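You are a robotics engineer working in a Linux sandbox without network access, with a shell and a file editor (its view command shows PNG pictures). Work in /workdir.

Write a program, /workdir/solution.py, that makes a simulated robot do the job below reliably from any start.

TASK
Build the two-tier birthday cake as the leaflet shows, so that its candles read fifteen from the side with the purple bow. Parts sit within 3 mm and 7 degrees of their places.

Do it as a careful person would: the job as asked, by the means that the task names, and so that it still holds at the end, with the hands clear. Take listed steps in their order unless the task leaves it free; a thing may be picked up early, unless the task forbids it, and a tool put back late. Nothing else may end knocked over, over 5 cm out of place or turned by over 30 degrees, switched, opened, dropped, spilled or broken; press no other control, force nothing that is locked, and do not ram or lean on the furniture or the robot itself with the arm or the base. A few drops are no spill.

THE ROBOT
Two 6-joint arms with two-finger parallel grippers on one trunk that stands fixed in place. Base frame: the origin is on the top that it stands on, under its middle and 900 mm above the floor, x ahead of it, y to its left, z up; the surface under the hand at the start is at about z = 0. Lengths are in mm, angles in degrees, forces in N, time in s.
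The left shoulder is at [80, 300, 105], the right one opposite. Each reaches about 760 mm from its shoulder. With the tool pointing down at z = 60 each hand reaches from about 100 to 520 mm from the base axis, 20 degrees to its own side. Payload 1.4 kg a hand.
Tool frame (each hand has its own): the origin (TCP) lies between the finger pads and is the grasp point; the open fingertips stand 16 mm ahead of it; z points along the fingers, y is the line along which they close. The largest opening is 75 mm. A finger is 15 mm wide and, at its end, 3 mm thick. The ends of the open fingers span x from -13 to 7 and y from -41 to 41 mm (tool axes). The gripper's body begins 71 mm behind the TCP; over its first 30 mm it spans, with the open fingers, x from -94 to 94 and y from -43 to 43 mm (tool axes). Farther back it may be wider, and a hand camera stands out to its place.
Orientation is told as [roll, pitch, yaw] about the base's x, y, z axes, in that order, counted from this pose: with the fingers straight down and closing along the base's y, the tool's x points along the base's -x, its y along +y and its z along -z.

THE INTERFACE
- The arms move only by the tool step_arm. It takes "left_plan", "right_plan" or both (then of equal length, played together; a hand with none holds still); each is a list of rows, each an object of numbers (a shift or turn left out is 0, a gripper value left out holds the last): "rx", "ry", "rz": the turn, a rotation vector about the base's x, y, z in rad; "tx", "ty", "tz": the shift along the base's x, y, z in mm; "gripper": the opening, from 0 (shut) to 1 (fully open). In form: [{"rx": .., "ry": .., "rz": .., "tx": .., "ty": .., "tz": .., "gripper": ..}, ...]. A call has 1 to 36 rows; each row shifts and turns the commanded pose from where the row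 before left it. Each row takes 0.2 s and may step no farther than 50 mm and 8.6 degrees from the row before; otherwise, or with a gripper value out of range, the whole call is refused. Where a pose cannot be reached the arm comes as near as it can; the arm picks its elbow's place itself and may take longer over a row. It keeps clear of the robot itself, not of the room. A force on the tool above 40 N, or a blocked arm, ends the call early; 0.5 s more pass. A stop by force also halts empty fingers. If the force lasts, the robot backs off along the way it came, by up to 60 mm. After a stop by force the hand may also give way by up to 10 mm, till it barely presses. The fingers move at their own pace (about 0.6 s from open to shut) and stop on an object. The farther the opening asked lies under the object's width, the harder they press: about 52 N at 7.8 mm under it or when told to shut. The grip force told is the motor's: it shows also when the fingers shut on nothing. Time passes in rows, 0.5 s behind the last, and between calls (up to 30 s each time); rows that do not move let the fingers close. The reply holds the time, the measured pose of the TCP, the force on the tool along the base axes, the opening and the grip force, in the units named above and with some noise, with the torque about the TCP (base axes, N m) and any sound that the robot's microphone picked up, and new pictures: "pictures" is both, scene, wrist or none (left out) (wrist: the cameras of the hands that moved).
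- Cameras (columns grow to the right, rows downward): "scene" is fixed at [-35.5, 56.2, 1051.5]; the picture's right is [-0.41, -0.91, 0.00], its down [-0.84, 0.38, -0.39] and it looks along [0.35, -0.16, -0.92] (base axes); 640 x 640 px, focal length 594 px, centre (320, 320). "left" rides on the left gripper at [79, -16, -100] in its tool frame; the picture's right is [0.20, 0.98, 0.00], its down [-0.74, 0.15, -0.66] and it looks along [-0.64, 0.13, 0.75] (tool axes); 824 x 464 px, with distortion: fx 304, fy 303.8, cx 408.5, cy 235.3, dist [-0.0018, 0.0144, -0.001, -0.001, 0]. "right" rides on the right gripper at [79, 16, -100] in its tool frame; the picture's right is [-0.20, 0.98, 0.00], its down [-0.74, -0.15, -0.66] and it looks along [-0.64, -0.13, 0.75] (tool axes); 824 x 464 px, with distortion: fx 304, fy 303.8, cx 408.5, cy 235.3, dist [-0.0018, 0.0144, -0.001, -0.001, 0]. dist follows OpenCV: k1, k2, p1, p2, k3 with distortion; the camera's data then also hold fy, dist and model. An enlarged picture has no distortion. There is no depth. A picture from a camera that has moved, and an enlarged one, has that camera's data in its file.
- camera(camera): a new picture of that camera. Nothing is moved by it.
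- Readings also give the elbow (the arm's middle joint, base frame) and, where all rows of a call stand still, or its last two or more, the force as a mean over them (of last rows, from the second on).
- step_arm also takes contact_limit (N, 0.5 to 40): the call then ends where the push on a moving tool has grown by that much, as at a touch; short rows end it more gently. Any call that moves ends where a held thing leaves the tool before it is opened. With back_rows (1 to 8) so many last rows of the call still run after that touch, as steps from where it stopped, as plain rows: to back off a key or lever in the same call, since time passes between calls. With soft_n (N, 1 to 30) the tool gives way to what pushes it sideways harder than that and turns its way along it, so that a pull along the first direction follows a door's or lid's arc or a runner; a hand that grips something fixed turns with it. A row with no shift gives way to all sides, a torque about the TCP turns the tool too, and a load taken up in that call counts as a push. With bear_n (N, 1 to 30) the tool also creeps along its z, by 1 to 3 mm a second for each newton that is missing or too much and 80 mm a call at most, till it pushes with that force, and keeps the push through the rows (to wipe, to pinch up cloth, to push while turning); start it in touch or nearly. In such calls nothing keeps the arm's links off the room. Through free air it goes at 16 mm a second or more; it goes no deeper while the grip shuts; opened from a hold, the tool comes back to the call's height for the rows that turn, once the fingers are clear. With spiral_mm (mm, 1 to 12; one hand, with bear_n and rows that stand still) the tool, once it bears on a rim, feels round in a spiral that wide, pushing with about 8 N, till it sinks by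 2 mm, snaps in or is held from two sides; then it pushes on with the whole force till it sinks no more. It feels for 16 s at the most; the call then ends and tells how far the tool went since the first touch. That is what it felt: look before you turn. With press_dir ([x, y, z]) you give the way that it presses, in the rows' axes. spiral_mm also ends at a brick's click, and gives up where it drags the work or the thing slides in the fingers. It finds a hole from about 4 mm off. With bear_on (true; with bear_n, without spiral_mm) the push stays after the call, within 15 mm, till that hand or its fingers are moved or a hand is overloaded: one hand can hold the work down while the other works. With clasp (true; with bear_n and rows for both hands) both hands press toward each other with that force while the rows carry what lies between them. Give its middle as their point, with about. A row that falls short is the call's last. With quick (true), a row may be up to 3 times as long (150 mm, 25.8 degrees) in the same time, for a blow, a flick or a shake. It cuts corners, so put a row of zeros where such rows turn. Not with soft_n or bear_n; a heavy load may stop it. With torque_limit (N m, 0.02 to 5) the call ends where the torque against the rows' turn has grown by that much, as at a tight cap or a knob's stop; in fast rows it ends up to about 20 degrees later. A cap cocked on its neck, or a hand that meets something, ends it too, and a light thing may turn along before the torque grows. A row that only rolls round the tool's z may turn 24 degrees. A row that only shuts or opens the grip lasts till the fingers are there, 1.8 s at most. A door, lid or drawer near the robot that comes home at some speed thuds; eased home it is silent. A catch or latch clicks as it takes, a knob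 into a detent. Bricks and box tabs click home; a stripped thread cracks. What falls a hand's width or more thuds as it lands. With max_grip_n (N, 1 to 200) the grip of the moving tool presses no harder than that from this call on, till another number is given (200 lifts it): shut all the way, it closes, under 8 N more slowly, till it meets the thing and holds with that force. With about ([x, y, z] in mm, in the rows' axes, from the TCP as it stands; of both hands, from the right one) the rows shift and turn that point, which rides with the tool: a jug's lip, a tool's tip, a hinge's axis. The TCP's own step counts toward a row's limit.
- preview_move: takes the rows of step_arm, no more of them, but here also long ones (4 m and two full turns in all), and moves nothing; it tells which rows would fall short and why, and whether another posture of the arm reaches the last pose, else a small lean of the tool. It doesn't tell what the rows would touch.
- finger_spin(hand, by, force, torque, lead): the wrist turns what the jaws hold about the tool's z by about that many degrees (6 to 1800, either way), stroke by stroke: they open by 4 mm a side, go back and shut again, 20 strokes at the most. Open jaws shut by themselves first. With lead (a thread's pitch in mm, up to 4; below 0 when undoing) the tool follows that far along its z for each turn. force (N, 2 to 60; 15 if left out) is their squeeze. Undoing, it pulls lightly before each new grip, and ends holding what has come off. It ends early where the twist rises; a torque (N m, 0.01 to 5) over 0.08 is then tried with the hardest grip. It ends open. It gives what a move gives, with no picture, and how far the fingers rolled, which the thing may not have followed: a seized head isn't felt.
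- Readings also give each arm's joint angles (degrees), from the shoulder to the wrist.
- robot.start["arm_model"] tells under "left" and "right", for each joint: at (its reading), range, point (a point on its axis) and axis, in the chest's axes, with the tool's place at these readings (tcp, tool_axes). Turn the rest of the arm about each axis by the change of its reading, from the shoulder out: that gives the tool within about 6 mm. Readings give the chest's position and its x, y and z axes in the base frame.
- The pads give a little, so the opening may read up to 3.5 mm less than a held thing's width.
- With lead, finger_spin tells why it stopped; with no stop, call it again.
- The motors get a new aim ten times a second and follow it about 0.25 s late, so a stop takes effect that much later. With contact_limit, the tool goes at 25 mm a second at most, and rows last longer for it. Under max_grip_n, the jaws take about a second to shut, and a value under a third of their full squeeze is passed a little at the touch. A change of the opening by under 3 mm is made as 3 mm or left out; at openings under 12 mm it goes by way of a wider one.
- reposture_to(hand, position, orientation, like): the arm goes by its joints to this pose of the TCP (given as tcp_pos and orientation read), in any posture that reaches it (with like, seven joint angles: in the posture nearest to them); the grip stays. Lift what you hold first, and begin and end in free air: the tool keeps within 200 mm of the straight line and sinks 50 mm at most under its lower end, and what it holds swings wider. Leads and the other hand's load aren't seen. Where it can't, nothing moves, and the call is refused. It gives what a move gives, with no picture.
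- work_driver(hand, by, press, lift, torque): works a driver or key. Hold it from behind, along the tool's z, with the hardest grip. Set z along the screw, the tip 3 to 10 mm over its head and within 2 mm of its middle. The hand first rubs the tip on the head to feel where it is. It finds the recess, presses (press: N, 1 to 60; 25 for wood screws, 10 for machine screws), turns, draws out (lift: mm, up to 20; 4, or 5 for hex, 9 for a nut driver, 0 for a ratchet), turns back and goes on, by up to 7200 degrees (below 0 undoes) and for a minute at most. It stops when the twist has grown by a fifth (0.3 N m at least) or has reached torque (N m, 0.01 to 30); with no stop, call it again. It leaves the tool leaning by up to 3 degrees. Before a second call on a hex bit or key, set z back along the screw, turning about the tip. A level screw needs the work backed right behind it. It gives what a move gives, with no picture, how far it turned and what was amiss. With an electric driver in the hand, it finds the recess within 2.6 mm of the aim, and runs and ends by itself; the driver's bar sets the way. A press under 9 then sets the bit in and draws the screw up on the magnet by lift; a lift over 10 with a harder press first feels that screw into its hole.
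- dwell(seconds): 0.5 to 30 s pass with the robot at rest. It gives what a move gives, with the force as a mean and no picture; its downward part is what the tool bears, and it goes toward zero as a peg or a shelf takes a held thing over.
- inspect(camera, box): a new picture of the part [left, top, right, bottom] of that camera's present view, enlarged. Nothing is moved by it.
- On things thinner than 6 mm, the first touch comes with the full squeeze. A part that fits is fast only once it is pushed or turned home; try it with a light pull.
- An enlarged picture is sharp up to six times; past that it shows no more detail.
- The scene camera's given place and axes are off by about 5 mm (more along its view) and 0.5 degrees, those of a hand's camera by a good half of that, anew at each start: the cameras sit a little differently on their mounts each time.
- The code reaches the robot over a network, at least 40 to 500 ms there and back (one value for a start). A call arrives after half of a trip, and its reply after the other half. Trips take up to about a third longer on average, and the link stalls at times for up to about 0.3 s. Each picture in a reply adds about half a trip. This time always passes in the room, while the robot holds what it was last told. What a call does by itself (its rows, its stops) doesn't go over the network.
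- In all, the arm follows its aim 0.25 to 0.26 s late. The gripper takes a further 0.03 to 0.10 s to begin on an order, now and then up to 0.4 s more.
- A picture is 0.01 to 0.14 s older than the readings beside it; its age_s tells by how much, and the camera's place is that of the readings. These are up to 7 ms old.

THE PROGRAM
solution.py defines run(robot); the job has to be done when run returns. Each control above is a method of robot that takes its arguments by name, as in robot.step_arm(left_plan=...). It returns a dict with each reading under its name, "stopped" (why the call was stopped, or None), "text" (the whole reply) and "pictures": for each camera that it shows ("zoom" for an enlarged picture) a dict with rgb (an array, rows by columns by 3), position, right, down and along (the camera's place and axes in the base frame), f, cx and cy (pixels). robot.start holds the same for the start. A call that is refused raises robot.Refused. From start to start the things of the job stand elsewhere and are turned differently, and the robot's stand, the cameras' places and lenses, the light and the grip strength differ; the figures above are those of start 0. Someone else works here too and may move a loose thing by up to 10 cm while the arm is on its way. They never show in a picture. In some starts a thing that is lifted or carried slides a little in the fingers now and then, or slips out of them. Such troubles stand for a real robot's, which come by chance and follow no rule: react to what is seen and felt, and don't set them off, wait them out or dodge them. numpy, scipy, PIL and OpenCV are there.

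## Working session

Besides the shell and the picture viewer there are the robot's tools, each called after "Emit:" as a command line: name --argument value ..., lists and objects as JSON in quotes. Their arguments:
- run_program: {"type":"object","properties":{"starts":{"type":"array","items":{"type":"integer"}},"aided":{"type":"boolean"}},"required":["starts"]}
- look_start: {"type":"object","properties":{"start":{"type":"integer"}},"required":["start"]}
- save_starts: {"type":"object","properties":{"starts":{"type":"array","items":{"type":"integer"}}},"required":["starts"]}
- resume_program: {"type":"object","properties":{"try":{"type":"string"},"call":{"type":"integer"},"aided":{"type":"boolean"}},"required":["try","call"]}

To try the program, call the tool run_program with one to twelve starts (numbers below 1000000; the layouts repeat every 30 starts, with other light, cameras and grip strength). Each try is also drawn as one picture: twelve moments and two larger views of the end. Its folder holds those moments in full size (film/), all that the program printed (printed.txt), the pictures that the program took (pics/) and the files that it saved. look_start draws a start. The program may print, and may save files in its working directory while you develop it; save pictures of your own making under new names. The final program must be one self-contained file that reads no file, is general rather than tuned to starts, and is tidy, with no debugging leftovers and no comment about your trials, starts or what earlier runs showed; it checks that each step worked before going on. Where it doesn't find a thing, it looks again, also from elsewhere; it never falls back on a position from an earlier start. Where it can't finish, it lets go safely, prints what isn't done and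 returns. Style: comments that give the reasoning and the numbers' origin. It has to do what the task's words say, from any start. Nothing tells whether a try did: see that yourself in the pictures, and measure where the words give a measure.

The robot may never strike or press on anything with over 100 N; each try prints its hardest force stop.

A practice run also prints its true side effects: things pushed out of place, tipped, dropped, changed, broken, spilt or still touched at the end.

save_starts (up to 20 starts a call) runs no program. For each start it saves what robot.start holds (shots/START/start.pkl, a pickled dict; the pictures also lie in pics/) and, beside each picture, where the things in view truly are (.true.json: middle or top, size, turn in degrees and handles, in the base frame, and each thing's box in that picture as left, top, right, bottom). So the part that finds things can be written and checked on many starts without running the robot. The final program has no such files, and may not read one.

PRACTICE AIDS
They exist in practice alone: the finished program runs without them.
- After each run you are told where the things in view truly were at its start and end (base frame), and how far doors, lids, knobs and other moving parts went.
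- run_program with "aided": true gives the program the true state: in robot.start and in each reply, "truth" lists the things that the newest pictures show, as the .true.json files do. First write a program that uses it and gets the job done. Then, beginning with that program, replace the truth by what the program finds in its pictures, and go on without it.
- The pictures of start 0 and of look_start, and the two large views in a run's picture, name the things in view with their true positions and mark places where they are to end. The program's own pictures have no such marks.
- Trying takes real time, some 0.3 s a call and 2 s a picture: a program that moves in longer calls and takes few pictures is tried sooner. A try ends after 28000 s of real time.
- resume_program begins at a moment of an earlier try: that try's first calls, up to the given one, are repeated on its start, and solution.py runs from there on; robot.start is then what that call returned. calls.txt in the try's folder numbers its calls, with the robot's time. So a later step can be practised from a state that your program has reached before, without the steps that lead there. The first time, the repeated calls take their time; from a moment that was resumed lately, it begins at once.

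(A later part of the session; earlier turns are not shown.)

Emit:
run_program --starts '[216,217,218,219]' --aided true

```text
start 216: the program ran to its end; ended at 113 s after 68 calls; force stops 0; side effects: cake top tier broken; picture: runs/037_start216/film.png
truly, at the start (base frame, mm): large pink cake middle [276.0, -161.0, 40.0], turned -97.0 degrees; white cake pillar middle [394.0, 110.0, 57.0], turned -23.0 degrees; white cake pillar middle [441.0, 200.0, 57.0], turned 151.0 degrees; white cake pillar middle [396.0, 167.0, 57.0], turned -106.0 degrees; white cake pillar middle [296.0, 162.0, 57.0], turned -159.0 degrees; red rose pick middle [614.0, 60.0, 11.0], turned -56.0 degrees; red rose pick middle [336.0, -36.0, 11.0], turned -20.0 degrees; yellow rose pick middle [547.0, 269.0, 21.0], turned 164.0 degrees; yellow rose pick middle [307.0, 24.0, 17.0], turned -38.0 degrees; small pink cake middle [338.0, -425.0, 73.0], turned -90.0 degrees; purple one candle middle [193.0, -361.0, 44.0], turned -90.0 degrees; gold crown topper middle [181.0, -572.0, 45.0], turned 11.0 degrees; water bottle cap middle [382.0, 312.0, 7.0], turned -90.0 degrees; leaflet middle [548.0, -220.0, 133.0], turned -90.0 degrees; dark trimmings board middle [418.0, 155.0, 22.0], turned -90.0 degrees; dark tier board middle [293.0, -445.0, 15.0], turned -90.0 degrees
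truly, at the end (base frame, mm): large pink cake middle [276.0, -161.0, 40.0], turned -97.0 degrees; white cake pillar middle [394.0, 110.0, 57.0], turned -23.0 degrees; white cake pillar middle [441.0, 200.0, 57.0], turned 151.0 degrees; white cake pillar middle [396.0, 167.0, 57.0], turned -106.0 degrees; white cake pillar middle [296.0, 162.0, 57.0], turned -159.0 degrees; red rose pick middle [614.0, 60.0, 11.0], turned -56.0 degrees; red rose pick middle [336.0, -36.0, 11.0], turned -20.0 degrees; yellow rose pick middle [547.0, 269.0, 21.0], turned 164.0 degrees; yellow rose pick middle [307.0, 24.0, 17.0], turned -38.0 degrees; small pink cake middle [337.0, -426.0, 73.0], turned -90.0 degrees; purple one candle middle [193.0, -361.0, 44.0], turned -90.0 degrees; purple five candle middle [193.0, -436.0, 44.0], turned -90.0 degrees; gold crown topper middle [181.0, -572.0, 45.0], turned 11.0 degrees; dark tier board middle [293.0, -445.0, 15.0], turned -90.0 degrees; leaflet middle [548.0, -220.0, 133.0], turned -90.0 degrees; purple mug middle [634.0, -590.0, 46.0], turned 1.0 degrees
[68 t113 c6] end | setbacks 1

start 217: the program ran to its end; ended at 86 s after 41 calls; force stops 0; side effects: cake top tier broken; picture: runs/037_start217/film.png
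truly, at the start (base frame, mm): large pink cake middle [274.0, -170.0, 40.0], turned 88.0 degrees; white cake pillar middle [425.0, 123.0, 57.0], turned 72.0 degrees; white cake pillar middle [552.0, 114.0, 57.0], turned -10.0 degrees; white cake pillar middle [267.0, 186.0, 47.0], turned -145.0 degrees; white cake pillar middle [546.0, 27.0, 57.0], turned -54.0 degrees; red rose pick middle [437.0, 182.0, 34.0], turned -163.0 degrees; yellow rose pick middle [420.0, 4.0, 22.0], turned 13.0 degrees; small pink cake middle [312.0, -430.0, 73.0], turned -88.0 degrees; purple one candle middle [165.0, -370.0, 44.0], turned -88.0 degrees; purple five candle middle [167.0, -445.0, 44.0], turned -88.0 degrees; gold crown topper middle [231.0, -571.0, 45.0], turned -40.0 degrees; water bottle cap middle [382.0, 312.0, 7.0], turned -90.0 degrees; leaflet middle [526.0, -237.0, 133.0], turned -90.0 degrees; dark trimmings board middle [418.0, 155.0, 22.0], turned -90.0 degrees; dark tier board middle [267.0, -451.0, 15.0], turned -88.0 degrees; water bottle middle [678.0, 204.0, 106.0], turned -98.0 degrees
truly, at the end (base frame, mm): large pink cake middle [274.0, -170.0, 40.0], turned 88.0 degrees; white cake pillar middle [425.0, 123.0, 57.0], turned 72.0 degrees; white cake pillar middle [552.0, 114.0, 57.0], turned -10.0 degrees; white cake pillar middle [267.0, 186.0, 47.0], turned -145.0 degrees; white cake pillar middle [546.0, 27.0, 57.0], turned -54.0 degrees; red rose pick middle [615.0, 109.0, 15.0], turned -141.0 degrees; red rose pick middle [437.0, 182.0, 34.0], turned -163.0 degrees; small pink cake middle [312.0, -430.0, 73.0], turned -88.0 degrees; purple one candle middle [165.0, -370.0, 44.0], turned -88.0 degrees; purple five candle middle [167.0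, -445.0, 44.0], turned -88.0 degrees; gold crown topper middle [231.0, -571.0, 45.0], turned -40.0 degrees; dark tier board middle [267.0, -451.0, 15.0], turned -88.0 degrees; leaflet middle [526.0, -237.0, 133.0], turned -90.0 degrees; wooden cone board middle [468.0, -445.0, -170.0], turned -90.0 degrees; purple mug middle [644.0, -641.0, 46.0], turned 5.0 degrees; zested lime middle [730.0, -360.0, 27.0], turned -159.0 degrees
[41 t86 c6] end | setbacks 1

start 218: the program ran to its end; ended at 93 s after 41 calls; force stops 0; side effects: cake top tier broken; picture: runs/037_start218/film.png
truly, at the start (base frame, mm): large pink cake middle [240.0, 28.0, 40.0], turned -93.0 degrees; white cake pillar middle [521.0, 455.0, 57.0], turned 125.0 degrees; white cake pillar middle [393.0, 392.0, 57.0], turned 83.0 degrees; white cake pillar middle [541.0, 327.0, 57.0], turned -66.0 degrees; white cake pillar middle [449.0, 222.0, 57.0], turned -178.0 degrees; red rose pick middle [523.0, 180.0, 11.0], turned -164.0 degrees; red rose pick middle [301.0, 168.0, 22.0], turned 142.0 degrees; yellow rose pick middle [277.0, 366.0, 17.0], turned -128.0 degrees; yellow rose pick middle [308.0, 452.0, 25.0], turned 8.0 degrees; small pink cake middle [338.0, -225.0, 73.0], turned -90.0 degrees; purple one candle middle [193.0, -161.0, 44.0], turned -90.0 degrees; purple five candle middle [193.0, -235.0, 44.0], turned -90.0 degrees; gold crown topper middle [245.0, -369.0, 45.0], turned 30.0 degrees; dark trimmings board middle [421.0, 340.0, 22.0], turned -90.0 degrees; dark tier board middle [293.0, -245.0, 15.0], turned -90.0 degrees; water bottle cap middle [382.0, 512.0, 7.0], turned -90.0 degrees
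truly, at the end (base frame, mm): large pink cake middle [240.0, 28.0, 40.0], turned -93.0 degrees; white cake pillar middle [521.0, 455.0, 57.0], turned 125.0 degrees; white cake pillar middle [393.0, 392.0, 57.0], turned 83.0 degrees; white cake pillar middle [541.0, 327.0, 57.0], turned -66.0 degrees; white cake pillar middle [449.0, 222.0, 57.0], turned -178.0 degrees; red rose pick middle [523.0, 180.0, 11.0], turned -164.0 degrees; red rose pick middle [301.0, 168.0, 22.0], turned 142.0 degrees; yellow rose pick middle [277.0, 366.0, 17.0], turned -128.0 degrees; yellow rose pick middle [308.0, 452.0, 25.0], turned 8.0 degrees; small pink cake middle [338.0, -226.0, 73.0], turned -90.0 degrees; gold crown topper middle [245.0, -369.0, 45.0], turned 30.0 degrees; dark tier board middle [293.0, -245.0, 15.0], turned -90.0 degrees; leaflet middle [549.0, -50.0, 133.0], turned -91.0 degrees; water bottle cap middle [382.0, 512.0, 7.0], turned -90.0 degrees; purple mug middle [674.0, -399.0, 46.0], turned 12.0 degrees; dark trimmings board middle [421.0, 340.0, 22.0], turned -90.0 degrees
[41 t93 c6] end | setbacks 1

start 219: the program ran to its end; ended at 85 s after 41 calls; force stops 0; side effects: cake top tier broken; picture: runs/037_start219/film.png
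truly, at the start (base frame, mm): large pink cake middle [276.0, 32.0, 40.0], turned -87.0 degrees; white cake pillar middle [519.0, 498.0, 12.0], turned 1.0 degrees; white cake pillar middle [329.0, 321.0, 57.0], turned 160.0 degrees; white cake pillar middle [403.0, 272.0, 57.0], turned 147.0 degrees; red rose pick middle [300.0, 460.0, 22.0], turned -106.0 degrees; red rose pick middle [516.0, 380.0, 35.0], turned 37.0 degrees; yellow rose pick middle [255.0, 254.0, 22.0], turned 64.0 degrees; yellow rose pick middle [406.0, 393.0, 21.0], turned 57.0 degrees; small pink cake middle [317.0, -295.0, 73.0], turned -87.0 degrees; purple one candle middle [168.0, -235.0, 44.0], turned -87.0 degrees; purple five candle middle [171.0, -310.0, 44.0], turned -87.0 degrees; gold crown topper middle [194.0, -154.0, 14.0], turned -179.0 degrees; dark trimmings board middle [418.0, 305.0, 22.0], turned -90.0 degrees; dark tier board middle [272.0, -315.0, 15.0], turned -87.0 degrees; water bottle cap middle [382.0, 462.0, 7.0], turned -90.0 degrees; purple mug middle [646.0, -407.0, 46.0], turned -28.0 degrees
truly, at the end (base frame, mm): large pink cake middle [276.0, 32.0, 40.0], turned -87.0 degrees; white cake pillar middle [519.0, 498.0, 12.0], turned 1.0 degrees; white cake pillar middle [329.0, 321.0, 57.0], turned 160.0 degrees; white cake pillar middle [325.0, 198.0, 57.0], turned -78.0 degrees; red rose pick middle [300.0, 460.0, 22.0], turned -106.0 degrees; red rose pick middle [516.0, 380.0, 35.0], turned 37.0 degrees; yellow rose pick middle [255.0, 254.0, 22.0], turned 64.0 degrees; yellow rose pick middle [406.0, 393.0, 21.0], turned 57.0 degrees; small pink cake middle [316.0, -295.0, 73.0], turned -87.0 degrees; purple one candle middle [168.0, -235.0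, 44.0], turned -87.0 degrees; purple five candle middle [171.0, -310.0, 44.0], turned -87.0 degrees; gold crown topper middle [194.0, -154.0, 14.0], turned -179.0 degrees; dark tier board middle [272.0, -315.0, 15.0], turned -87.0 degrees; leaflet middle [543.0, -57.0, 133.0], turned -90.0 degrees; purple mug middle [646.0, -407.0, 46.0], turned -28.0 degrees; water bottle cap middle [382.0, 462.0, 7.0], turned -90.0 degrees
[41 t85 c5] end | setbacks 2
```

```bash
cd /workdir; grep -E "SHUT|SETB" runs/037*/log.txt | cut -c10-200
```

```text
start216/log.txt:[44 t89 c6] SHUT 0  15.3/0 | 8.6/19@1.5 L 8.6/6@0.8 8.6/7 8.6/7 ^ 8.6/7 Fz-6.1 8.6/7 8.6/7 v 8.6/7
start216/log.txt:[64 t109 c6] SETBACK the right arm stopped: stopped in row 3 (right hand): the held thing left the tool; the commanded pose is now the measured one
start216/log.txt:[64 t109 c6] SHUT 1  15.6/0 | 9.1/27@1.2 L 8.1/22@0.8 7.5/19 7.3/17 7.8/8!
start217/log.txt:[37 t81 c6] SETBACK the right arm stopped: stopped in row 1 (right hand): the held thing left the tool; the commanded pose is now the measured one
start217/log.txt:[37 t81 c6] SHUT 0  14.9/0 | 9.4/24@0.9 5.7/57!
start218/log.txt:[37 t88 c6] SETBACK the right arm stopped: stopped in row 1 (right hand): the held thing left the tool; the commanded pose is now the measured one
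start218/log.txt:[37 t88 c6] SHUT 0  15.2/0 | 9.8/29@1.2 L 8.2/20@1.0 11.3/0!
start219/log.txt:[37 t81 c5] SETBACK the right arm stopped: stopped in row 1 (right hand): the held thing left the tool; the commanded pose is now the measured one
start219/log.txt:[37 t81 c5] SHUT 0  15.8/0 | 9.2/25@1.2 L 8.2/20@0.8 11.6/0!
start219/log.txt:[38 t82 c5] SETBACK the right arm stopped: stopped in row 2 (right hand): the held thing left the tool; the commanded pose is now the measured one
```

```bash
cd /workdir; ls; ls src exp; wc -l src/*.py; cat src/f_move.py
```

```text
__pycache__
build
build.py
cal0.py
cal1.py
cm.py
dv.py
ed.py
exp
fitk.py
g0.py
jl.py
kin0.py
lg.py
log.txt
mont.py
pics
rect.py
rp.py
runs
shots
solution.py
src
src_bak_026
src_bak_027
src_bak_1430
src_bak_1600
start0
surv.py
tmp
tr.py
exp:
ba.py
cap.py
m1.py
noroses.py
t1.py
t10.py
t11.py
t12.py
t13.py
t14.py
t15.py
t16.py
t17.py
t18.py
t19.py
t2.py
t20.py
t21.py
t22.py
t23.py
t24.py
t25.py
t26.py
t3.py
t4.py
t5.py
t6.py
t7.py
t8.py
t9.py
tail.py
x1.py
x2.py
x3.py
x4.py
x5.py
x6.py
x7.py
x8.py
y1.py
z1.py
z2.py
z3.py
z4.py
z5.py
z6.py

src:
a_geo.py
b_shapes.py
c_vision.py
d_find.py
e_plan.py
e_take.py
f_move.py
g_look.py
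g_put.py
h_job.py
   180 src/a_geo.py
   238 src/b_shapes.py
   462 src/c_vision.py
   347 src/d_find.py
   180 src/e_plan.py
   231 src/e_take.py
   289 src/f_move.py
   237 src/g_look.py
   131 src/g_put.py
   289 src/h_job.py
  2584 total
# ---------------------------------------------------------------- moving

class Setback(Exception):
    """A step did not work. What follows is to look again and plan anew."""


class Astray(Setback):
    """A thing is not where or how it was thought to be."""

    def __init__(self, thing, message):
        super().__init__(message)
        self.thing = thing


# Fitted to the differences between aims and readings. A joint yields by SAG for each N m of a
# load, and by OWN_SAG for each N m of the arm's weight. It stays put till its aim is ahead by
# FRICTION, and by BINDING more for each N m that it bears.
SAG = np.array([0.7, 0.55, 0.7, 4.2, 5.0, 0]) * DEG
OWN_SAG = np.array([0, 0.03, 0.03, 0, 0.4, 0]) * DEG
FRICTION = np.array([0.36, 0.28, 0.2, 0.66, 0.58, 0.66]) * DEG
BINDING = np.array([0, 0.12, 0.15, 0.38, 1.15, 0]) * DEG
JOINT_SETS = [list(s) for n in (1, 2, 3, 6) for s in itertools.combinations(range(6), n)]


def tool_reading(reply, hand):
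    R = Rotation.from_euler("xyz", reply[hand + "_orientation"], degrees=True).as_matrix()
    return pose(reply[hand + "_tcp_pos"], R @ TOOL_DOWN)


def steps_of(poses):
    """The shifts and turns, in the base's axes, that lead from each pose to the next."""
    turns = Rotation.from_matrix(poses[1:, :3, :3] @ poses[:-1, :3, :3].transpose(0, 2, 1)).as_rotvec()
    return np.hstack([np.diff(poses[:, :3, 3], axis=0), turns])


def rows_of(steps):
    return [dict(zip(("tx", "ty", "tz", "rx", "ry", "rz"), map(float, step))) for step in steps]


def rows_needed(steps):
    """In rows of 47 mm and 8.2 degrees: a little under the interface's limits."""
    return np.maximum(np.linalg.norm(steps[:, :3], axis=1) / 47, np.linalg.norm(steps[:, 3:], axis=1) / (8.2 * DEG))


class Arm:
    """One arm: it turns wanted joint readings into rows, and makes up for the joints' friction."""

    def __init__(self, rig, hand):
        self.rig, self.hand, self.aim = rig, hand, tool_reading(rig.robot.start, hand)
        self.lead, self.travel, self.squeeze = np.zeros(6), np.zeros(6), 0.0
        self.extra = np.zeros((2, 6))      # each joint's sag and friction beyond the model's, as learned on the spot

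    @property
    def load(self):
        return sum(MASS[t.shape] for t in self.rig.world.things if t.hand == self.hand)

    @property
    def state(self):
        return self.rig.world.arms[self.hand]

    @property
    def tool(self):
        return self.rig.world.tool(self.hand)

    def send(self, steps, width=None, **options):
        for first in range(0, len(steps), 36):
            rows = rows_of(steps[first:first + 36])
            if width is not None:
                rows[0]["gripper"] = float(np.clip(width / 75, 0, 1))
            reply = self.rig.robot.step_arm(**{self.hand + "_plan": rows}, **options)
            self.rig.read(reply)
            if reply["stopped"] or "out of reach" in reply["text"]:
                self.take_bearings(reply)
                raise Setback(f"the {self.hand} arm stopped: {reply['stopped'] or 'out of reach'}")

    def take_bearings(self, reply):
        """After a stop the aim is the measured pose. After a shortfall it has to be made so."""
        self.aim, self.lead, self.extra = tool_reading(reply, self.hand), np.zeros(6), np.zeros((2, 6))
        if not reply["stopped"]:
            self.rig.world.shunned[self.hand].append(self.state.q)
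            with contextlib.suppress(self.rig.robot.Refused):
                self.rig.read(self.rig.robot.reposture_to(
                    hand=self.hand, position=reply[self.hand + "_tcp_pos"], orientation=reply[self.hand + "_orientation"],
                    like=reply[self.hand + "_joint angles"]))

    def follow(self, path, width=None):
        """Goes through readings, a row for each, with each joint's aim ahead by its friction."""
        aims, before = [], self.state.q
        for q in path:
            self.lead = np.clip(self.lead + (q - before) / (0.1 * DEG), -1, 1)
            self.travel = np.clip(self.travel + (q - before) / (0.5 * DEG), -1, 1)
            own, whole = weight_torques(q, 0), weight_torques(q, self.load)
            friction = FRICTION + BINDING * np.abs(whole) + self.extra[1]
            aim = q + friction * self.lead - SAG * (whole - own) - OWN_SAG * own + self.extra[0]
            aims.append(np.clip(aim, JOINT_MIN + DEG, JOINT_MAX - DEG))
            before = q
        poses = np.concatenate([self.aim[None], forward(self.hand, np.array(aims))])
        steps = steps_of(poses)
        parts = np.maximum(np.ceil(rows_needed(steps)), 1).astype(int)
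        self.aim = poses[-1]
        self.send(np.vstack([np.repeat(steps / parts[:, None], parts, axis=0), np.zeros((1, 6))]), width)

    def path_along(self, legs, pace=1.0):
        """A route's readings row by row, easing into and out of each leg so that no corner is cut."""
        path = []
        for leg in legs:
            count = max(1.5 * rows_needed(steps_of(forward(self.hand, leg))).max() * (len(leg) - 1),
                        np.abs(leg[-1] - leg[0]).max() / (8 * DEG))
            u = np.linspace(0, 1, int(count / pace) + 3)[1:]
            at = (u - 0.5 * np.sin(2 * np.pi * u) / (2 * np.pi)) * (len(leg) - 1)
            path.append(np.array([np.interp(at, range(len(leg)), joint) for joint in leg.T]).T)
        return np.vstack(path)

    def first_barred(self, path):
        """Asks the robot, which has its own idea of how near an arm may come to the rest of it.

        Gives the first posture that it would not reach, or None.
        """
        path = path[np.linspace(0, len(path) - 1, min(len(path), 36)).astype(int)]
        rows = rows_of(steps_of(np.concatenate([self.aim[None], forward(self.hand, path)])))
        try:
            short = re.search(r"fall short: row (\d+)", self.rig.robot.preview_move(**{self.hand + "_plan": rows})["text"])
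        except self.rig.robot.Refused:
            return None
        return path[int(short[1]) - 1] if short else None

    def readings_for(self, tool):
        """The readings at a nearby pose of the tool, with the play that the way there takes up."""
        world, q = self.rig.world, self.state.q
        for _ in range(2):
            q = world.readings_for(self.hand, tool, self.load,
                                   np.clip(self.travel + (q - self.state.q) / (0.5 * DEG), -1, 1), 1)
        return q

    def slide(self, goal, width=None, step=9.0, anyhow=False):
        """Takes the tool straight to a pose, `step` mm a row; the other arm makes way if need be.

        anyhow: for a retreat, which is made as far as the joints' limits allow.
        """
        start = self.tool
        twist = to_twist(inv(start) @ goal)
        count = int(max(np.linalg.norm(twist[:3]), 200 * np.linalg.norm(twist[3:])) / step) + 1
        path = self.readings_for(start @ from_twist(np.linspace(0, 1, count + 1)[1:, None] * twist))
        if not anyhow and joint_room(path).min() < min(joint_room(self.state.q), 0) - DEG:
            raise Setback(f"the {self.hand} arm would pass a joint's limit")
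        path = np.clip(path, JOINT_MIN + DEG, JOINT_MAX - DEG)
        if self.first_barred(path) is not None:
            with contextlib.suppress(Setback):
                self.rig.make_way(OTHER[self.hand])
        self.follow(path, width)

    def shift_joints(self, change):
        """Moves some joints a little; gives what they fell short by. The others are eased, so that they stay."""
        wanted, moved = self.state.q + change, change != 0
        self.lead = np.where(moved, np.sign(change), 0.3 * self.lead)
        self.follow([wanted])
        return (wanted - self.state.q) * moved

    def effects(self, point):
        """6 x 6: how each joint shifts a point of the tool and turns the tool, in the base's axes."""
        return joint_twists(self.hand, self.rig.world.true_joints(self.hand, self.state), pose(apply(self.tool, point[None])[0]))

    def settle(self, goal, point, weights, within, tries):
        """Corrects the tool's pose till the weighted miss of a point on it is `within` of its goal.

        A joint that is moved lands some 0.2 degrees off, so the fewest that will do are moved.
        """
        for left in range(tries, -1, -1):
            miss = weights @ steps_of(np.array([self.tool @ pose(point), goal @ pose(point)]))[0]
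            if np.linalg.norm(miss) < within or not left:
                return np.linalg.norm(miss)
            J, changes = weights @ self.effects(point), np.zeros((len(JOINT_SETS), 6))
            least, most = np.minimum(JOINT_MIN + 2 * DEG - self.state.q, 0), np.maximum(JOINT_MAX - 2 * DEG - self.state.q, 0)
            for change, joints in zip(changes, JOINT_SETS):
                change[joints] = np.linalg.solve(J[:, joints].T @ J[:, joints] + 100 * np.eye(len(joints)), J[:, joints].T @ miss)
            changes = np.clip(changes, least, most)
            expected = ((changes @ J.T - miss) ** 2).sum(1) + (0.12 * DEG) ** 2 * (changes != 0) @ (J ** 2).sum(0)
            change = changes[expected.argmin()]
            short = np.clip(self.shift_joints(change), -0.8 * DEG, 0.8 * DEG)
            self.extra = np.clip(self.extra + [0.35 * short, 0.15 * short * np.sign(change)],
                                 np.array([[-1.5], [-0.3]]) * DEG, np.array([[1.5], [0.6]]) * DEG)

    def dip(self, point, drop):
        """Lowers a point of the tool by the shoulder alone, so that the other joints' friction keeps the aim true."""
        self.shift_joints(np.eye(6)[1] * -drop / self.effects(point)[2, 1])

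    def poke(self, goal, tip, lever, within):
        """Dips a held part's tip 6 mm past its goal at a hole's mouth, from 5.5 mm above.

        What counts is the miss that is left where the shoulder's arc comes down to the goal's
        height. lever: how far from the tip a turn's error tells.
        """
        arc, mouth = self.effects(tip)[:, 1], apply(goal, tip[None])[0]
        arc = arc / arc[2]
        weights = np.diag([1, 1, 0, lever, lever, lever]) @ (np.eye(6) - np.outer(arc, np.eye(6)[2]))
        weights[2, 2] = 0.12
        self.settle(pose(mouth) @ from_twist(5.5 * arc) @ pose(-mouth) @ goal, tip, weights, within, 8)
        self.dip(tip, apply(self.tool, tip[None])[0, 2] - mouth[2] + 6)

    def open_to(self, width):
        self.send(np.zeros((2, 6)), width)

    def shut(self):
        self.send(np.zeros((6, 6)), 0, max_grip_n=25)

    def shut_gently(self):
        """Grips the small cake's dowel. That takes 4.5 N, at which it is 10 mm thick; from 7 N on it is dented.

        The limit on the force is passed at the touch, so the fingers come from close by, slowly, and
        are sent no farther than the cake bears. They hold with two thirds of the last limit. Where the
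        dowel does not give at once, it would do so later in a jerk: then the fingers begin anew.
        """
        def is_calm(order):
            self.send(np.zeros((1, 6)), **order)
            return self.state.width < 10.85 and (self.state.width > 9.4 or self.squeeze < 12)

        for _ in range(8):
            self.open_to(15.5)
            with contextlib.suppress(Setback):
                if all(map(is_calm, [{"width": 8.5, "max_grip_n": 6}, {}, {}, {}, {"max_grip_n": 9.5}, {}, {}])):
                    return
        self.open_to(15.5)

    def holds(self):
        return self.state.width > 0.8 and self.squeeze > 1.5


class Rig:
    """Both arms with their cameras, and the filter that they feed."""

    def __init__(self, robot):
        self.robot, self.arms = robot, {}
        self.world = World({hand: ArmState(inverse(hand, tool_reading(robot.start, hand)), np.zeros(6),
                                           robot.start[hand + "_gripper_width"]) for hand in HANDS})
        self.arms = {hand: Arm(self, hand) for hand in HANDS}
        self.views = [View(hand, robot.start["pictures"][hand], self.world.arms) for hand in HANDS]

    def read(self, reply):
        for hand, arm in self.arms.items():
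            arm.squeeze = reply[hand + "_finger_force"]
            self.world.arm_moved(hand, ArmState(inverse(hand, tool_reading(reply, hand)), arm.travel,
                                                reply[hand + "_gripper_width"], arm.load))

    def picture(self, hand):
        # A row that stands still lets the arm come to rest, and gives readings along with the picture.
        reply = self.robot.step_arm(**{hand + "_plan": [{"tx": 0}]}, pictures="wrist")
        self.read(reply)
        self.views = self.views[-35:] + [View(hand, reply["pictures"][hand], self.world.arms)]
        return self.views[-1]

    def space(self, hand, extra=()):
        other = OTHER[hand]
        return Space(self.world, hand, others=[self.world.arm_solids(other, self.world.arms[other]), *extra])

    def go(self, hand, q, width=None, extra=(), ask=True):
        """Takes an arm to readings q by a clear route. With `ask`, the other arm makes way if need be."""
        arm = self.arms[hand]
        level = any(t.hand == hand and t.shape is SMALL_CAKE for t in self.world.things)
        wide, alone = max(arm.state.width, width or 0), Space(self.world, hand, others=list(extra))
        start = np.clip(arm.state.q, USEFUL_MIN + 2.5 * DEG, JOINT_MAX - 2.5 * DEG)
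        for attempt in range(4):
            if ask and (attempt or self.space(hand, extra).gap(q[None], wide)[0] < alone.gap(q[None], wide, MARGIN)[0] - 2):
                self.make_way(OTHER[hand], [*extra, self.world.arm_solids(hand, ArmState(q, 0, wide))], extra)
            space = self.space(hand, extra)
            legs = (level_route(space, wide, *self.world.chain_at(hand, np.array([start, q]), space.load)[0]) if level
                    else route(space, wide, start, q))
            if legs is not None:
                path = arm.path_along(legs, 0.5 if level else 1)
                if (barred := arm.first_barred(path)) is None:
                    arm.extra = np.zeros((2, 6))
                    return arm.follow(path, width)
                self.world.shunned[hand].append(barred)
            elif attempt or not ask:
                break
        self.world.shunned[hand] += [q] * ask
        raise Setback(f"no clear route for the {hand} arm")

    def make_way(self, hand, clear_of=(), extra=()):
        """Parks an empty hand, farther out if the first place is too near to these solids."""
        state = self.world.arms[hand]
        park = PARKS[hand][Space(self.world, hand, others=list(clear_of)).gap(PARKS[hand], state.width, 50).argmax()]
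        if not any(t.hand == hand for t in self.world.things) and np.abs(state.q - park).max() > 5 * DEG:
            self.go(hand, park, extra=extra, ask=False)

    def stand_back(self):
        """Parks both hands. One may be in the other's way, so each has two goes."""
        for hand in HANDS * 2:
            with contextlib.suppress(Setback):
                self.make_way(hand)
```

```bash
cd /workdir; cat src/g_put.py src/h_job.py
```

```text
# ---------------------------------------------------------------- fitting a part into its seat

# How far a part's tip may miss and still be led in: the hole's half width less the tip's.
CATCH = {PILLAR: 4.5, SMALL_CAKE: 2.2, CROWN: 2.2, **dict.fromkeys(ROSES.values(), 3), **dict.fromkeys(CANDLES.values(), 2)}


class Fitting:
    """The way of a held part into its seat, watched by both cameras."""

    def __init__(self, eyes, plan, base, local):
        """The seat is the pose `local` on the thing `base`."""
        self.eyes, self.world, self.base, self.local = eyes, eyes.world, base, local
        self.thing, self.hand, self.arm = plan.thing, plan.hand, eyes.rig.arms[plan.hand]
        self.depth, self.catch, self.name = SINKS[plan.thing.shape], CATCH[plan.thing.shape], plan.thing.shape.name
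        self.planned, self.turn = plan.thing.T, plan.grip @ plan.thing.T     # the turn it goes in with
        self.sides = []          # the places from which the other camera has looked
        # The small cake hides most of the large one, so the pillars serve as landmarks too.
        self.marks = [base] + self.world.named(PILLAR) * (plan.thing.shape is SMALL_CAKE)

    @property
    def seat(self):
        return self.base.T @ self.local

    def tool(self, height, aside=(0, 0)):
        """The tool's pose with the part so far above its seat."""
        return shifted(self.seat, (*aside, height)) @ self.turn @ inv(self.thing.T)

    def height(self):
        return self.world.where(self.thing)[2, 3] - self.seat[2, 3]

    def way(self):
        """Readings on the way down, and on the way out without the part."""
        tools = [self.tool(self.depth + 18), self.tool(self.depth / 2), self.tool(0), self.tool(0) @ pose((0, 0, -BACK))]
        return self.world.readings_for(self.hand, np.array(tools), self.arm.load)

    def rise_to(self, height):
        self.arm.slide(shifted(self.arm.tool, (height - self.height()) * UP), anyhow=True)

    def change_side(self):
        """Takes the other camera to a new side of the seat, out of this arm's way; tells whether it got there."""
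        sweep = [self.world.arm_solids(self.hand, ArmState(q, 0, self.arm.state.width + LET_GO)) for q in self.way()]
        points = np.vstack([self.thing.shape.skin, np.outer(np.linspace(-4, self.depth / 2, 20), UP)])
        before = self.sides + [apply(self.tool(0), CAMERA[self.hand][None, :3, 3])[0]]
        moved = self.eyes.view_from(OTHER[self.hand], apply(shifted(self.seat, (self.depth + 6) * UP), points),
                                    before, sweep, [self.thing], rise=(10, 42))
        self.sides.append((self.world.tool(OTHER[self.hand]) @ CAMERA[OTHER[self.hand]])[:3, 3])
        return moved

    def gauge(self, spread_, wide=True):
        return self.eyes.gauge(self.thing, [OTHER[self.hand], self.hand], spread_, *self.marks, wide=wide)

    def sight(self, spread_, sides):
        """Measures the part, from so many more sides if need be, till its tip is known to a quarter of the catch."""
        seen = self.gauge(spread_)
        for _ in range(sides):
            if seen and self.world.tip_doubt(self.thing, self.base) < self.catch / 4 or not self.change_side():
                break
            seen = self.gauge((0.1, 0.2))
        if not seen:
            raise Setback(f"the {self.name} cannot be made out above its place")
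        space = Space(self.world, self.hand, [self.thing], [])
        if (np.linalg.norm(to_twist(inv(self.planned) @ self.thing.T)[3:]) > 12 * DEG
                or space.gap(self.way(), self.arm.state.width + LET_GO).min() < GRAZE - 2):
            raise Setback(f"the {self.name} sits otherwise in the fingers than was planned for")

    def run(self):
        """Ends with the part ready to be let go; after a setback it is held well above its seat."""
        self.eyes.rig.go(self.hand, self.way()[0])
        self.change_side()
        self.sight((2.5, 5), 2)
        try:
            self.perch() if self.thing.shape is SMALL_CAKE else self.plug()
        except Setback:
            self.rise_to(max(self.depth + 18, self.height()))
            raise

    def plug(self):
        """Pokes the part into its hole. If the measured spot is missed twice, spots round it are tried."""
        spread_ = (0.3, 0.6)
        for aside in np.vstack([np.zeros((2, 2)), circle(0.8 * self.catch, 0, n=5)[[0, 2, 4, 1, 3], :2]]):
            self.arm.slide(self.tool(self.depth + 6, aside))
            self.sight(spread_, 2 * (len(self.sides) < 5))
            self.arm.poke(self.tool(self.depth, aside), self.thing.T[:3, 3], 20, self.catch / 3)
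            if self.sink():
                return
            self.rise_to(self.depth + 5)
            spread_ = (1, 2.5)
        self.world.shunned[self.hand].append(self.arm.state.q)
        raise Setback(f"the {self.name} does not find its way in")

    def sink(self):
        """Lowers the part as far as it goes; tells whether that is far enough for it to drop home."""
        enough = max(self.depth - 12, 3.5)
        stalled = False
        # Short steps keep the push under 7 N, should the part stand on the hole's rim. The joints'
        # friction may swallow such a step, but not a dip.
        while (before := self.height()) > 1:
            dipped = stalled or before > self.depth - 5
            self.arm.dip(self.thing.T[:3, 3], 5) if dipped else self.arm.slide(self.tool(max(before - 10, -3)), step=4)
            stalled = self.height() > before - 1.5
            if stalled and dipped:
                break
        # The hand also sinks when the part slides between the fingers.
        if self.height() > enough or not self.gauge((2, 3), wide=False) or self.height() > enough:
            return False
        if self.height() > 1.5:
            self.rise_to(max(self.height() - 10, -4))
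        return True

    def perch(self):
        """Stands the small cake on the pillars' heads.

        Squeezed, its pegs stand some 5 mm inside their holes along the fingers' line, and spring into
        them when it is let go. That evens out 2 mm along this line, but nothing across it.
        """
        pegs = np.array([(x, y, 0) for x, y in PILLAR_HOLES])
        # At the touch the cake pivots a little between the fingers, so a point near those is aimed.
        point = (self.thing.T @ pose((0, 0, 55)))[:3, 3]
        # What is good enough grows with each try, from half of the catch to all of it.
        for within in np.linspace(0.55, 1, 6) * self.catch:
            self.arm.slide(self.tool(self.depth + 6))
            self.sight((0.5, 1), 2 * (len(self.sides) < 4))
            self.arm.poke(self.tool(self.depth), point, 45, self.catch / 3)
            seen = self.gauge((0.7, 1), wide=False)
            misses = (apply(self.world.where(self.thing), pegs) - apply(self.seat, pegs)) * (1, 1, 0)
            line = unit(self.arm.tool[:3, 1] * (1, 1, 0))
            misses -= line * np.clip(misses.mean(0) @ line, -2, 2)
            if seen and np.linalg.norm(misses, axis=1).max() < within and self.height() < self.depth + 2.5:
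                return
            self.rise_to(self.depth + 5)
        raise Setback(f"the {self.name} cannot be stood true on the pillars")
# ---------------------------------------------------------------- the job

TRIES = 12           # for each place


class Place:
    """Where a part belongs: at a pose in the frame of one of the cakes, in a step of the leaflet."""

    def __init__(self, step, shape, base, *position):
        self.step, self.shape, self.base, self.local = step, shape, base, pose(position)
        self.thing = None


class Job:
    def __init__(self, robot):
        self.rig = Rig(robot)
        self.world, self.arms, self.eyes = self.rig.world, self.rig.arms, Lookout(self.rig)
        self.aim = None          # the place that the part in hand is meant for
        self.places = [
            *(Place(2, PILLAR, BIG_CAKE, x, y, BIG_TOP - 32) for x, y in PILLAR_HOLES),
            *(Place(3, ROSES[name], BIG_CAKE, x, y, BIG_TOP - 24) for name, holes in ROSE_HOLES.items() for x, y in holes),
            Place(4, SMALL_CAKE, BIG_CAKE, 0, 0, BIG_TOP + 62 - SMALL_PEG),
            Place(5, CROWN, SMALL_CAKE, 0, 0, SMALL_TOP),
            *(Place(6, CANDLES[name], SMALL_CAKE, x, y, SMALL_TOP - CANDLE_PEG) for name, (x, y) in SLOTS.items())]

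    def base(self, place):
        return self.world.named(place.base)[0]

    def seat(self, place):
        return self.base(place).T @ place.local

    def sits(self, place, thing):
        """Whether a part is measured to be in a place: the task's limits, and half a mm for the measuring."""
        off = inv(self.seat(place) @ thing.shape.middle) @ self.world.where(thing) @ thing.shape.middle
        turn = angle_between(off[:3, 2], UP) if thing.shape.round else np.linalg.norm(to_twist(off)[3:])
        return np.linalg.norm(off[:2, 3]) < 3.5 and abs(off[2, 3]) < 3 and turn < 7 * DEG

    def loose(self, shape):
        return [t for t in self.world.named(shape) if t not in [place.thing for place in self.places]]

    # -- gripping

    def take(self, plan):
        """Grips a part where it lies, or from the other hand."""
        thing, hand, giver, arm = plan.thing, plan.hand, plan.thing.hand, self.arms[plan.hand]

        def tool(back):
            return self.world.where(thing) @ plan.grip @ pose((0, 0, -back))

        self.rig.go(hand, self.world.readings_for(hand, tool(BACK)), plan.width + SPARE, ask=giver is None)
        outside = arm.tool
        try:
            for back in (BACK / 2, 0):
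                self.confirm(plan, first=back > 0)
                arm.slide(tool(back), plan.width + SPARE)
                arm.settle(tool(back), np.zeros(3), np.diag([1, 1, 0.7, 25, 25, 25]), 2.5 if back else 1.5, 3)
            arm.shut_gently() if thing.shape is SMALL_CAKE else arm.shut()
            if not (arm.holds() and plan.width - 7 < arm.state.width < plan.width + 6):
                self.world.shunned[hand].append(arm.state.q)
                raise Astray(thing, f"the fingers missed the {thing.shape.name}")
        except Setback:
            arm.open_to(plan.width + SPARE)
            arm.slide(outside, anyhow=True)
            raise
        self.world.hand_to(thing, hand)
        self.withdraw(giver) if giver else self.lift(thing)
        self.gauge(thing)

    def lift(self, thing):
        """Lifts a part just gripped. If that is stopped, the part is put back, to be gripped anew."""
        arm, stood = self.arms[thing.hand], self.world.where(thing)
        try:
            arm.slide(shifted(arm.tool, lift_height(thing.shape, stood) * UP))
        except Setback:
            if arm.holds():
                with contextlib.suppress(Setback):
                    arm.slide(stood @ inv(thing.T), step=5, anyhow=True)
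                self.let_go(thing)
                self.world.reset(thing, stood, (2, 4))
            raise

    def confirm(self, plan, first):
        """Checks from close by that a part is as the plan has it, and that the grip still has room."""
        thing = plan.thing
        if thing.hand:
            self.eyes.gauge(thing, [plan.hand, thing.hand][:1 + first], (0.7, 2) if first else (0.2, 0.5))
            return
        before = thing.T
        if self.eyes.look(plan.hand, thing)[0] < (FITS_WELL if first and not thing.sought else FITS):
            raise Astray(thing, f"the {thing.shape.name} is not as it was")
        space, tools = Space(self.world, plan.hand, [thing], []), np.array([before, thing.T]) @ plan.grip
        was, now = space.gap(space.joints(tools), plan.width + SPARE)
        if now < min(was, 0) - 3:
            raise Setback(f"the {thing.shape.name} calls for another grip")

    def gauge(self, thing):
        """Makes sure of a part's pose in the hand; where the hand's own camera cannot, the other helps."""
        hand, eyes, colours = thing.hand, [], set(thing.shape.samples)
        if self.eyes.gauge(thing, [hand], (1.5, 4)) >= colours:
            return
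        for _ in range(3):
            eyes.append(self.world.camera(self.rig.views[-1 - bool(eyes)])[:3, 3])
            seen = self.eyes.view_from(OTHER[hand], apply(self.world.where(thing), thing.shape.skin), eyes, without=[thing], rise=(5, 60))
            found = self.eyes.gauge(thing, [OTHER[hand]] * seen + [hand], (1.5, 4))
            # Where the other hand does not get to, what could be checked has to do for now.
            if found >= colours or found and not seen:
                return
        if found:
            return
        self.lay_down(thing)
        raise Astray(thing, f"the {thing.shape.name} could not be made out in the hand")

    def withdraw(self, hand):
        """Eases the arm, so that it does not spring, opens the fingers and backs them out."""
        arm = self.arms[hand]
        for move in (lambda: arm.shift_joints(np.zeros(6)), lambda: arm.open_to(arm.state.width + LET_GO + 2),
                     lambda: arm.slide(arm.tool @ pose((0, 0, -BACK)), anyhow=True)):
            with contextlib.suppress(Setback):
                move()

    def let_go(self, thing):
        hand = thing.hand
        self.world.hand_to(thing, None)
        self.withdraw(hand)

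    def set_down(self, thing, T):
        hand, arm = thing.hand, self.arms[thing.hand]
        self.rig.go(hand, self.world.readings_for(hand, shifted(T, 26 * UP) @ inv(thing.T), arm.load))
        self.eyes.gauge(thing, [hand], (1, 2))
        for height in (12, -2):
            arm.slide(shifted(T, height * UP) @ inv(thing.T), step=5)
            arm.settle(shifted(T, height * UP) @ inv(thing.T), thing.T[:3, 3], np.diag([1, 1, 0.1, 40, 40, 40]), 2.5, 3 * (height > 0))
        self.let_go(thing)
        self.world.reset(thing, T, (3, 3, 1, 1, 1, 4))
        self.eyes.look(hand, thing)

    def lay_down(self, thing):
        """Frees the hand: the small cake goes back where it stood, any other part onto the bare table."""
        T = thing.stood if thing.shape is SMALL_CAKE else resting_place(self.world, thing)
        if T is None:
            raise Setback(f"no room to lay the {thing.shape.name} down")
        self.set_down(thing, T)

    # -- placing

    def put(self, plan, place):
        """Fits a held part into its seat, lets it go, and checks that it sits."""
        thing, hand, base = plan.thing, plan.hand, self.base(place)
        Fitting(self.eyes, plan, base, place.local).run()
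        self.let_go(thing)
        # Let go, the part drops home and rights itself; the small cake may also stay up on the pillars.
        T = self.seat(place) @ pose(R=rot(2, to_twist(inv(self.seat(place)) @ thing.T)[5] * thing.shape.round))
        if thing.shape is SMALL_CAKE:
            self.world.reset(thing, shifted(T, 3 * UP), (1.5, 1.5, 4, 3, 3, 2))
        else:
            self.world.reset(thing, T, (1, 1, 3, 2, 2, 2))
        shares = [self.eyes.look(camera, base, thing)[1] for camera in (OTHER[hand], hand)]
        if not any(share >= FITS for share in shares):
            raise Astray(thing, f"the {thing.shape.name} is not seen in its place")
        if not self.sits(place, thing):
            # One view tells little of depth, and taking a part out again has its own risks.
            self.world.loosen(thing, (2, 3))
            self.eyes.look_round([thing], 3, rise=(15, 50))
        if not self.sits(place, thing):
            raise Setback(f"the {thing.shape.name} does not sit right")

    def carry(self, thing, place):
        """Gets a held part into its place, from hand to hand if need be."""
        for _ in range(5):
            plan = plan_held(self.world, thing, self.seat(place))
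            if plan.cost == np.inf:
                break
            if plan.at is None:
                return self.put(plan, place)
            self.rig.go(thing.hand, self.world.readings_for(thing.hand, plan.at @ inv(thing.T)))
            self.take(plan)
        self.lay_down(thing)
        raise Astray(thing, f"the {thing.shape.name} could not be got to its place with that grip")

    def hardest_first(self, places):
        """A place that its neighbours would make hard to reach is filled before them."""
        def cost(place):
            others = [p.shape.solids.at(self.seat(p)) for p in places if p is not place]
            return min(place_costs(self.world, hand, place.shape, Grips.of(place.shape), self.seat(place), others).min()
                       for hand in HANDS)

        return sorted(places, key=cost, reverse=True) if len(places) > 1 else places

    def fetch(self, places):
        """Picks up a part for one of these places."""
        known = [place for place in self.hardest_first(places) if self.loose(place.shape)]
        if not known:
            return self.eyes.seek_everywhere()
        options = []
        for bold, place in itertools.product((False, True), known):
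            options.append((plan_pick(self.world, self.loose(place.shape), self.seat(place), bold), place))
            if options[-1][0].cost < 5 * HANDOVER_COST:
                break
        plan, place = min(options, key=lambda option: option[0].cost)
        if plan.cost == np.inf:
            self.world.shunned = {hand: [] for hand in HANDS}
            raise Astray(self.loose(place.shape)[0], f"no grip suits the {place.shape.name}")
        if plan.thing.score < SURE and not plan.thing.sought:
            return self.eyes.seek(plan.thing)
        self.aim, plan.thing.stood = place, plan.thing.T
        self.take(plan)
        if plan.at is not None:
            self.set_down(plan.thing, plan.at)

    def fill(self, places):
        """One attempt to fill one of these places, from whatever state the last one left."""
        held = [t for t in self.world.things if t.hand]
        if not held:
            self.fetch(places)
        for thing in [t for t in self.world.things if t.hand]:
            self.carry(thing, self.aim)

    def recover(self, setback):
        """Makes the model true again after a setback."""
        lost = [setback.thing] if isinstance(setback, Astray) and not setback.thing.hand else []
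        for thing in [t for t in self.world.things if t.hand]:
            self.arms[thing.hand].send(np.zeros((3, 6)))
            if not self.arms[thing.hand].holds():
                self.world.hand_to(thing, None)
                lost.append(thing)
        for thing in lost:
            self.eyes.seek(thing)

    def open_places(self):
        """The places still to be filled in the first unfinished step of the leaflet."""
        for step in sorted({place.step for place in self.places}):
            places = [place for place in self.places if place.step == step]
            for place in places:
                if place.thing not in self.world.things:
                    place.thing = next((t for t in self.loose(place.shape) if not t.hand and self.sits(place, t)), None)
                    if place.thing:
                        self.world.shunned = {hand: [] for hand in HANDS}
            if not all(place.thing for place in places):
                return [place for place in places if not place.thing]
        return []

    def review(self):
        """Looks at the finished cake from several sides. A part that no view finds in its place is sought anew."""
        places = [place for place in self.places if place.shape is not PILLAR]
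        for place in places:
            self.world.loosen(place.thing, (1, 2))
        shares = self.eyes.look_round([place.thing for place in places], 4, distance=(230, 330), rise=(10, 45))
        for place, seen in zip(places, np.transpose(shares)):
            if (seen < FITS).sum() > 1 and not (seen >= FITS).any() or not self.sits(place, place.thing):
                raise Astray(place.thing, f"the {place.shape.name} has not stayed in its place")

    def build(self):
        """Works through the leaflet; tells whether all is done."""
        tries = collections.Counter()
        while True:
            places = self.open_places()
            state = sum(place.thing is not None for place in self.places)
            tries[state] += 1
            if tries[state] > TRIES:
                return False
            try:
                if not places:
                    self.review()
                    return True
                self.fill(places)
            except Setback as setback:
                print(setback)
                with contextlib.suppress(Setback):
                    self.recover(setback)

    def stand_clear(self):
        for thing in [t for t in self.world.things if t.hand] * 3:
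            with contextlib.suppress(Setback):
                if thing.hand:
                    self.lay_down(thing)
        self.rig.stand_back()


def run(robot):
    job = Job(robot)
    try:
        job.eyes.survey()
    except Setback as setback:
        print(f"Nothing is built: {setback}.")
        return
    done = job.build()
    job.stand_clear()
    missing = [place.shape.name for place in job.places if place.thing not in job.world.things]
    print("The cake is built." if done else f"Not done: {', '.join(missing) or 'the last check'}.")
```

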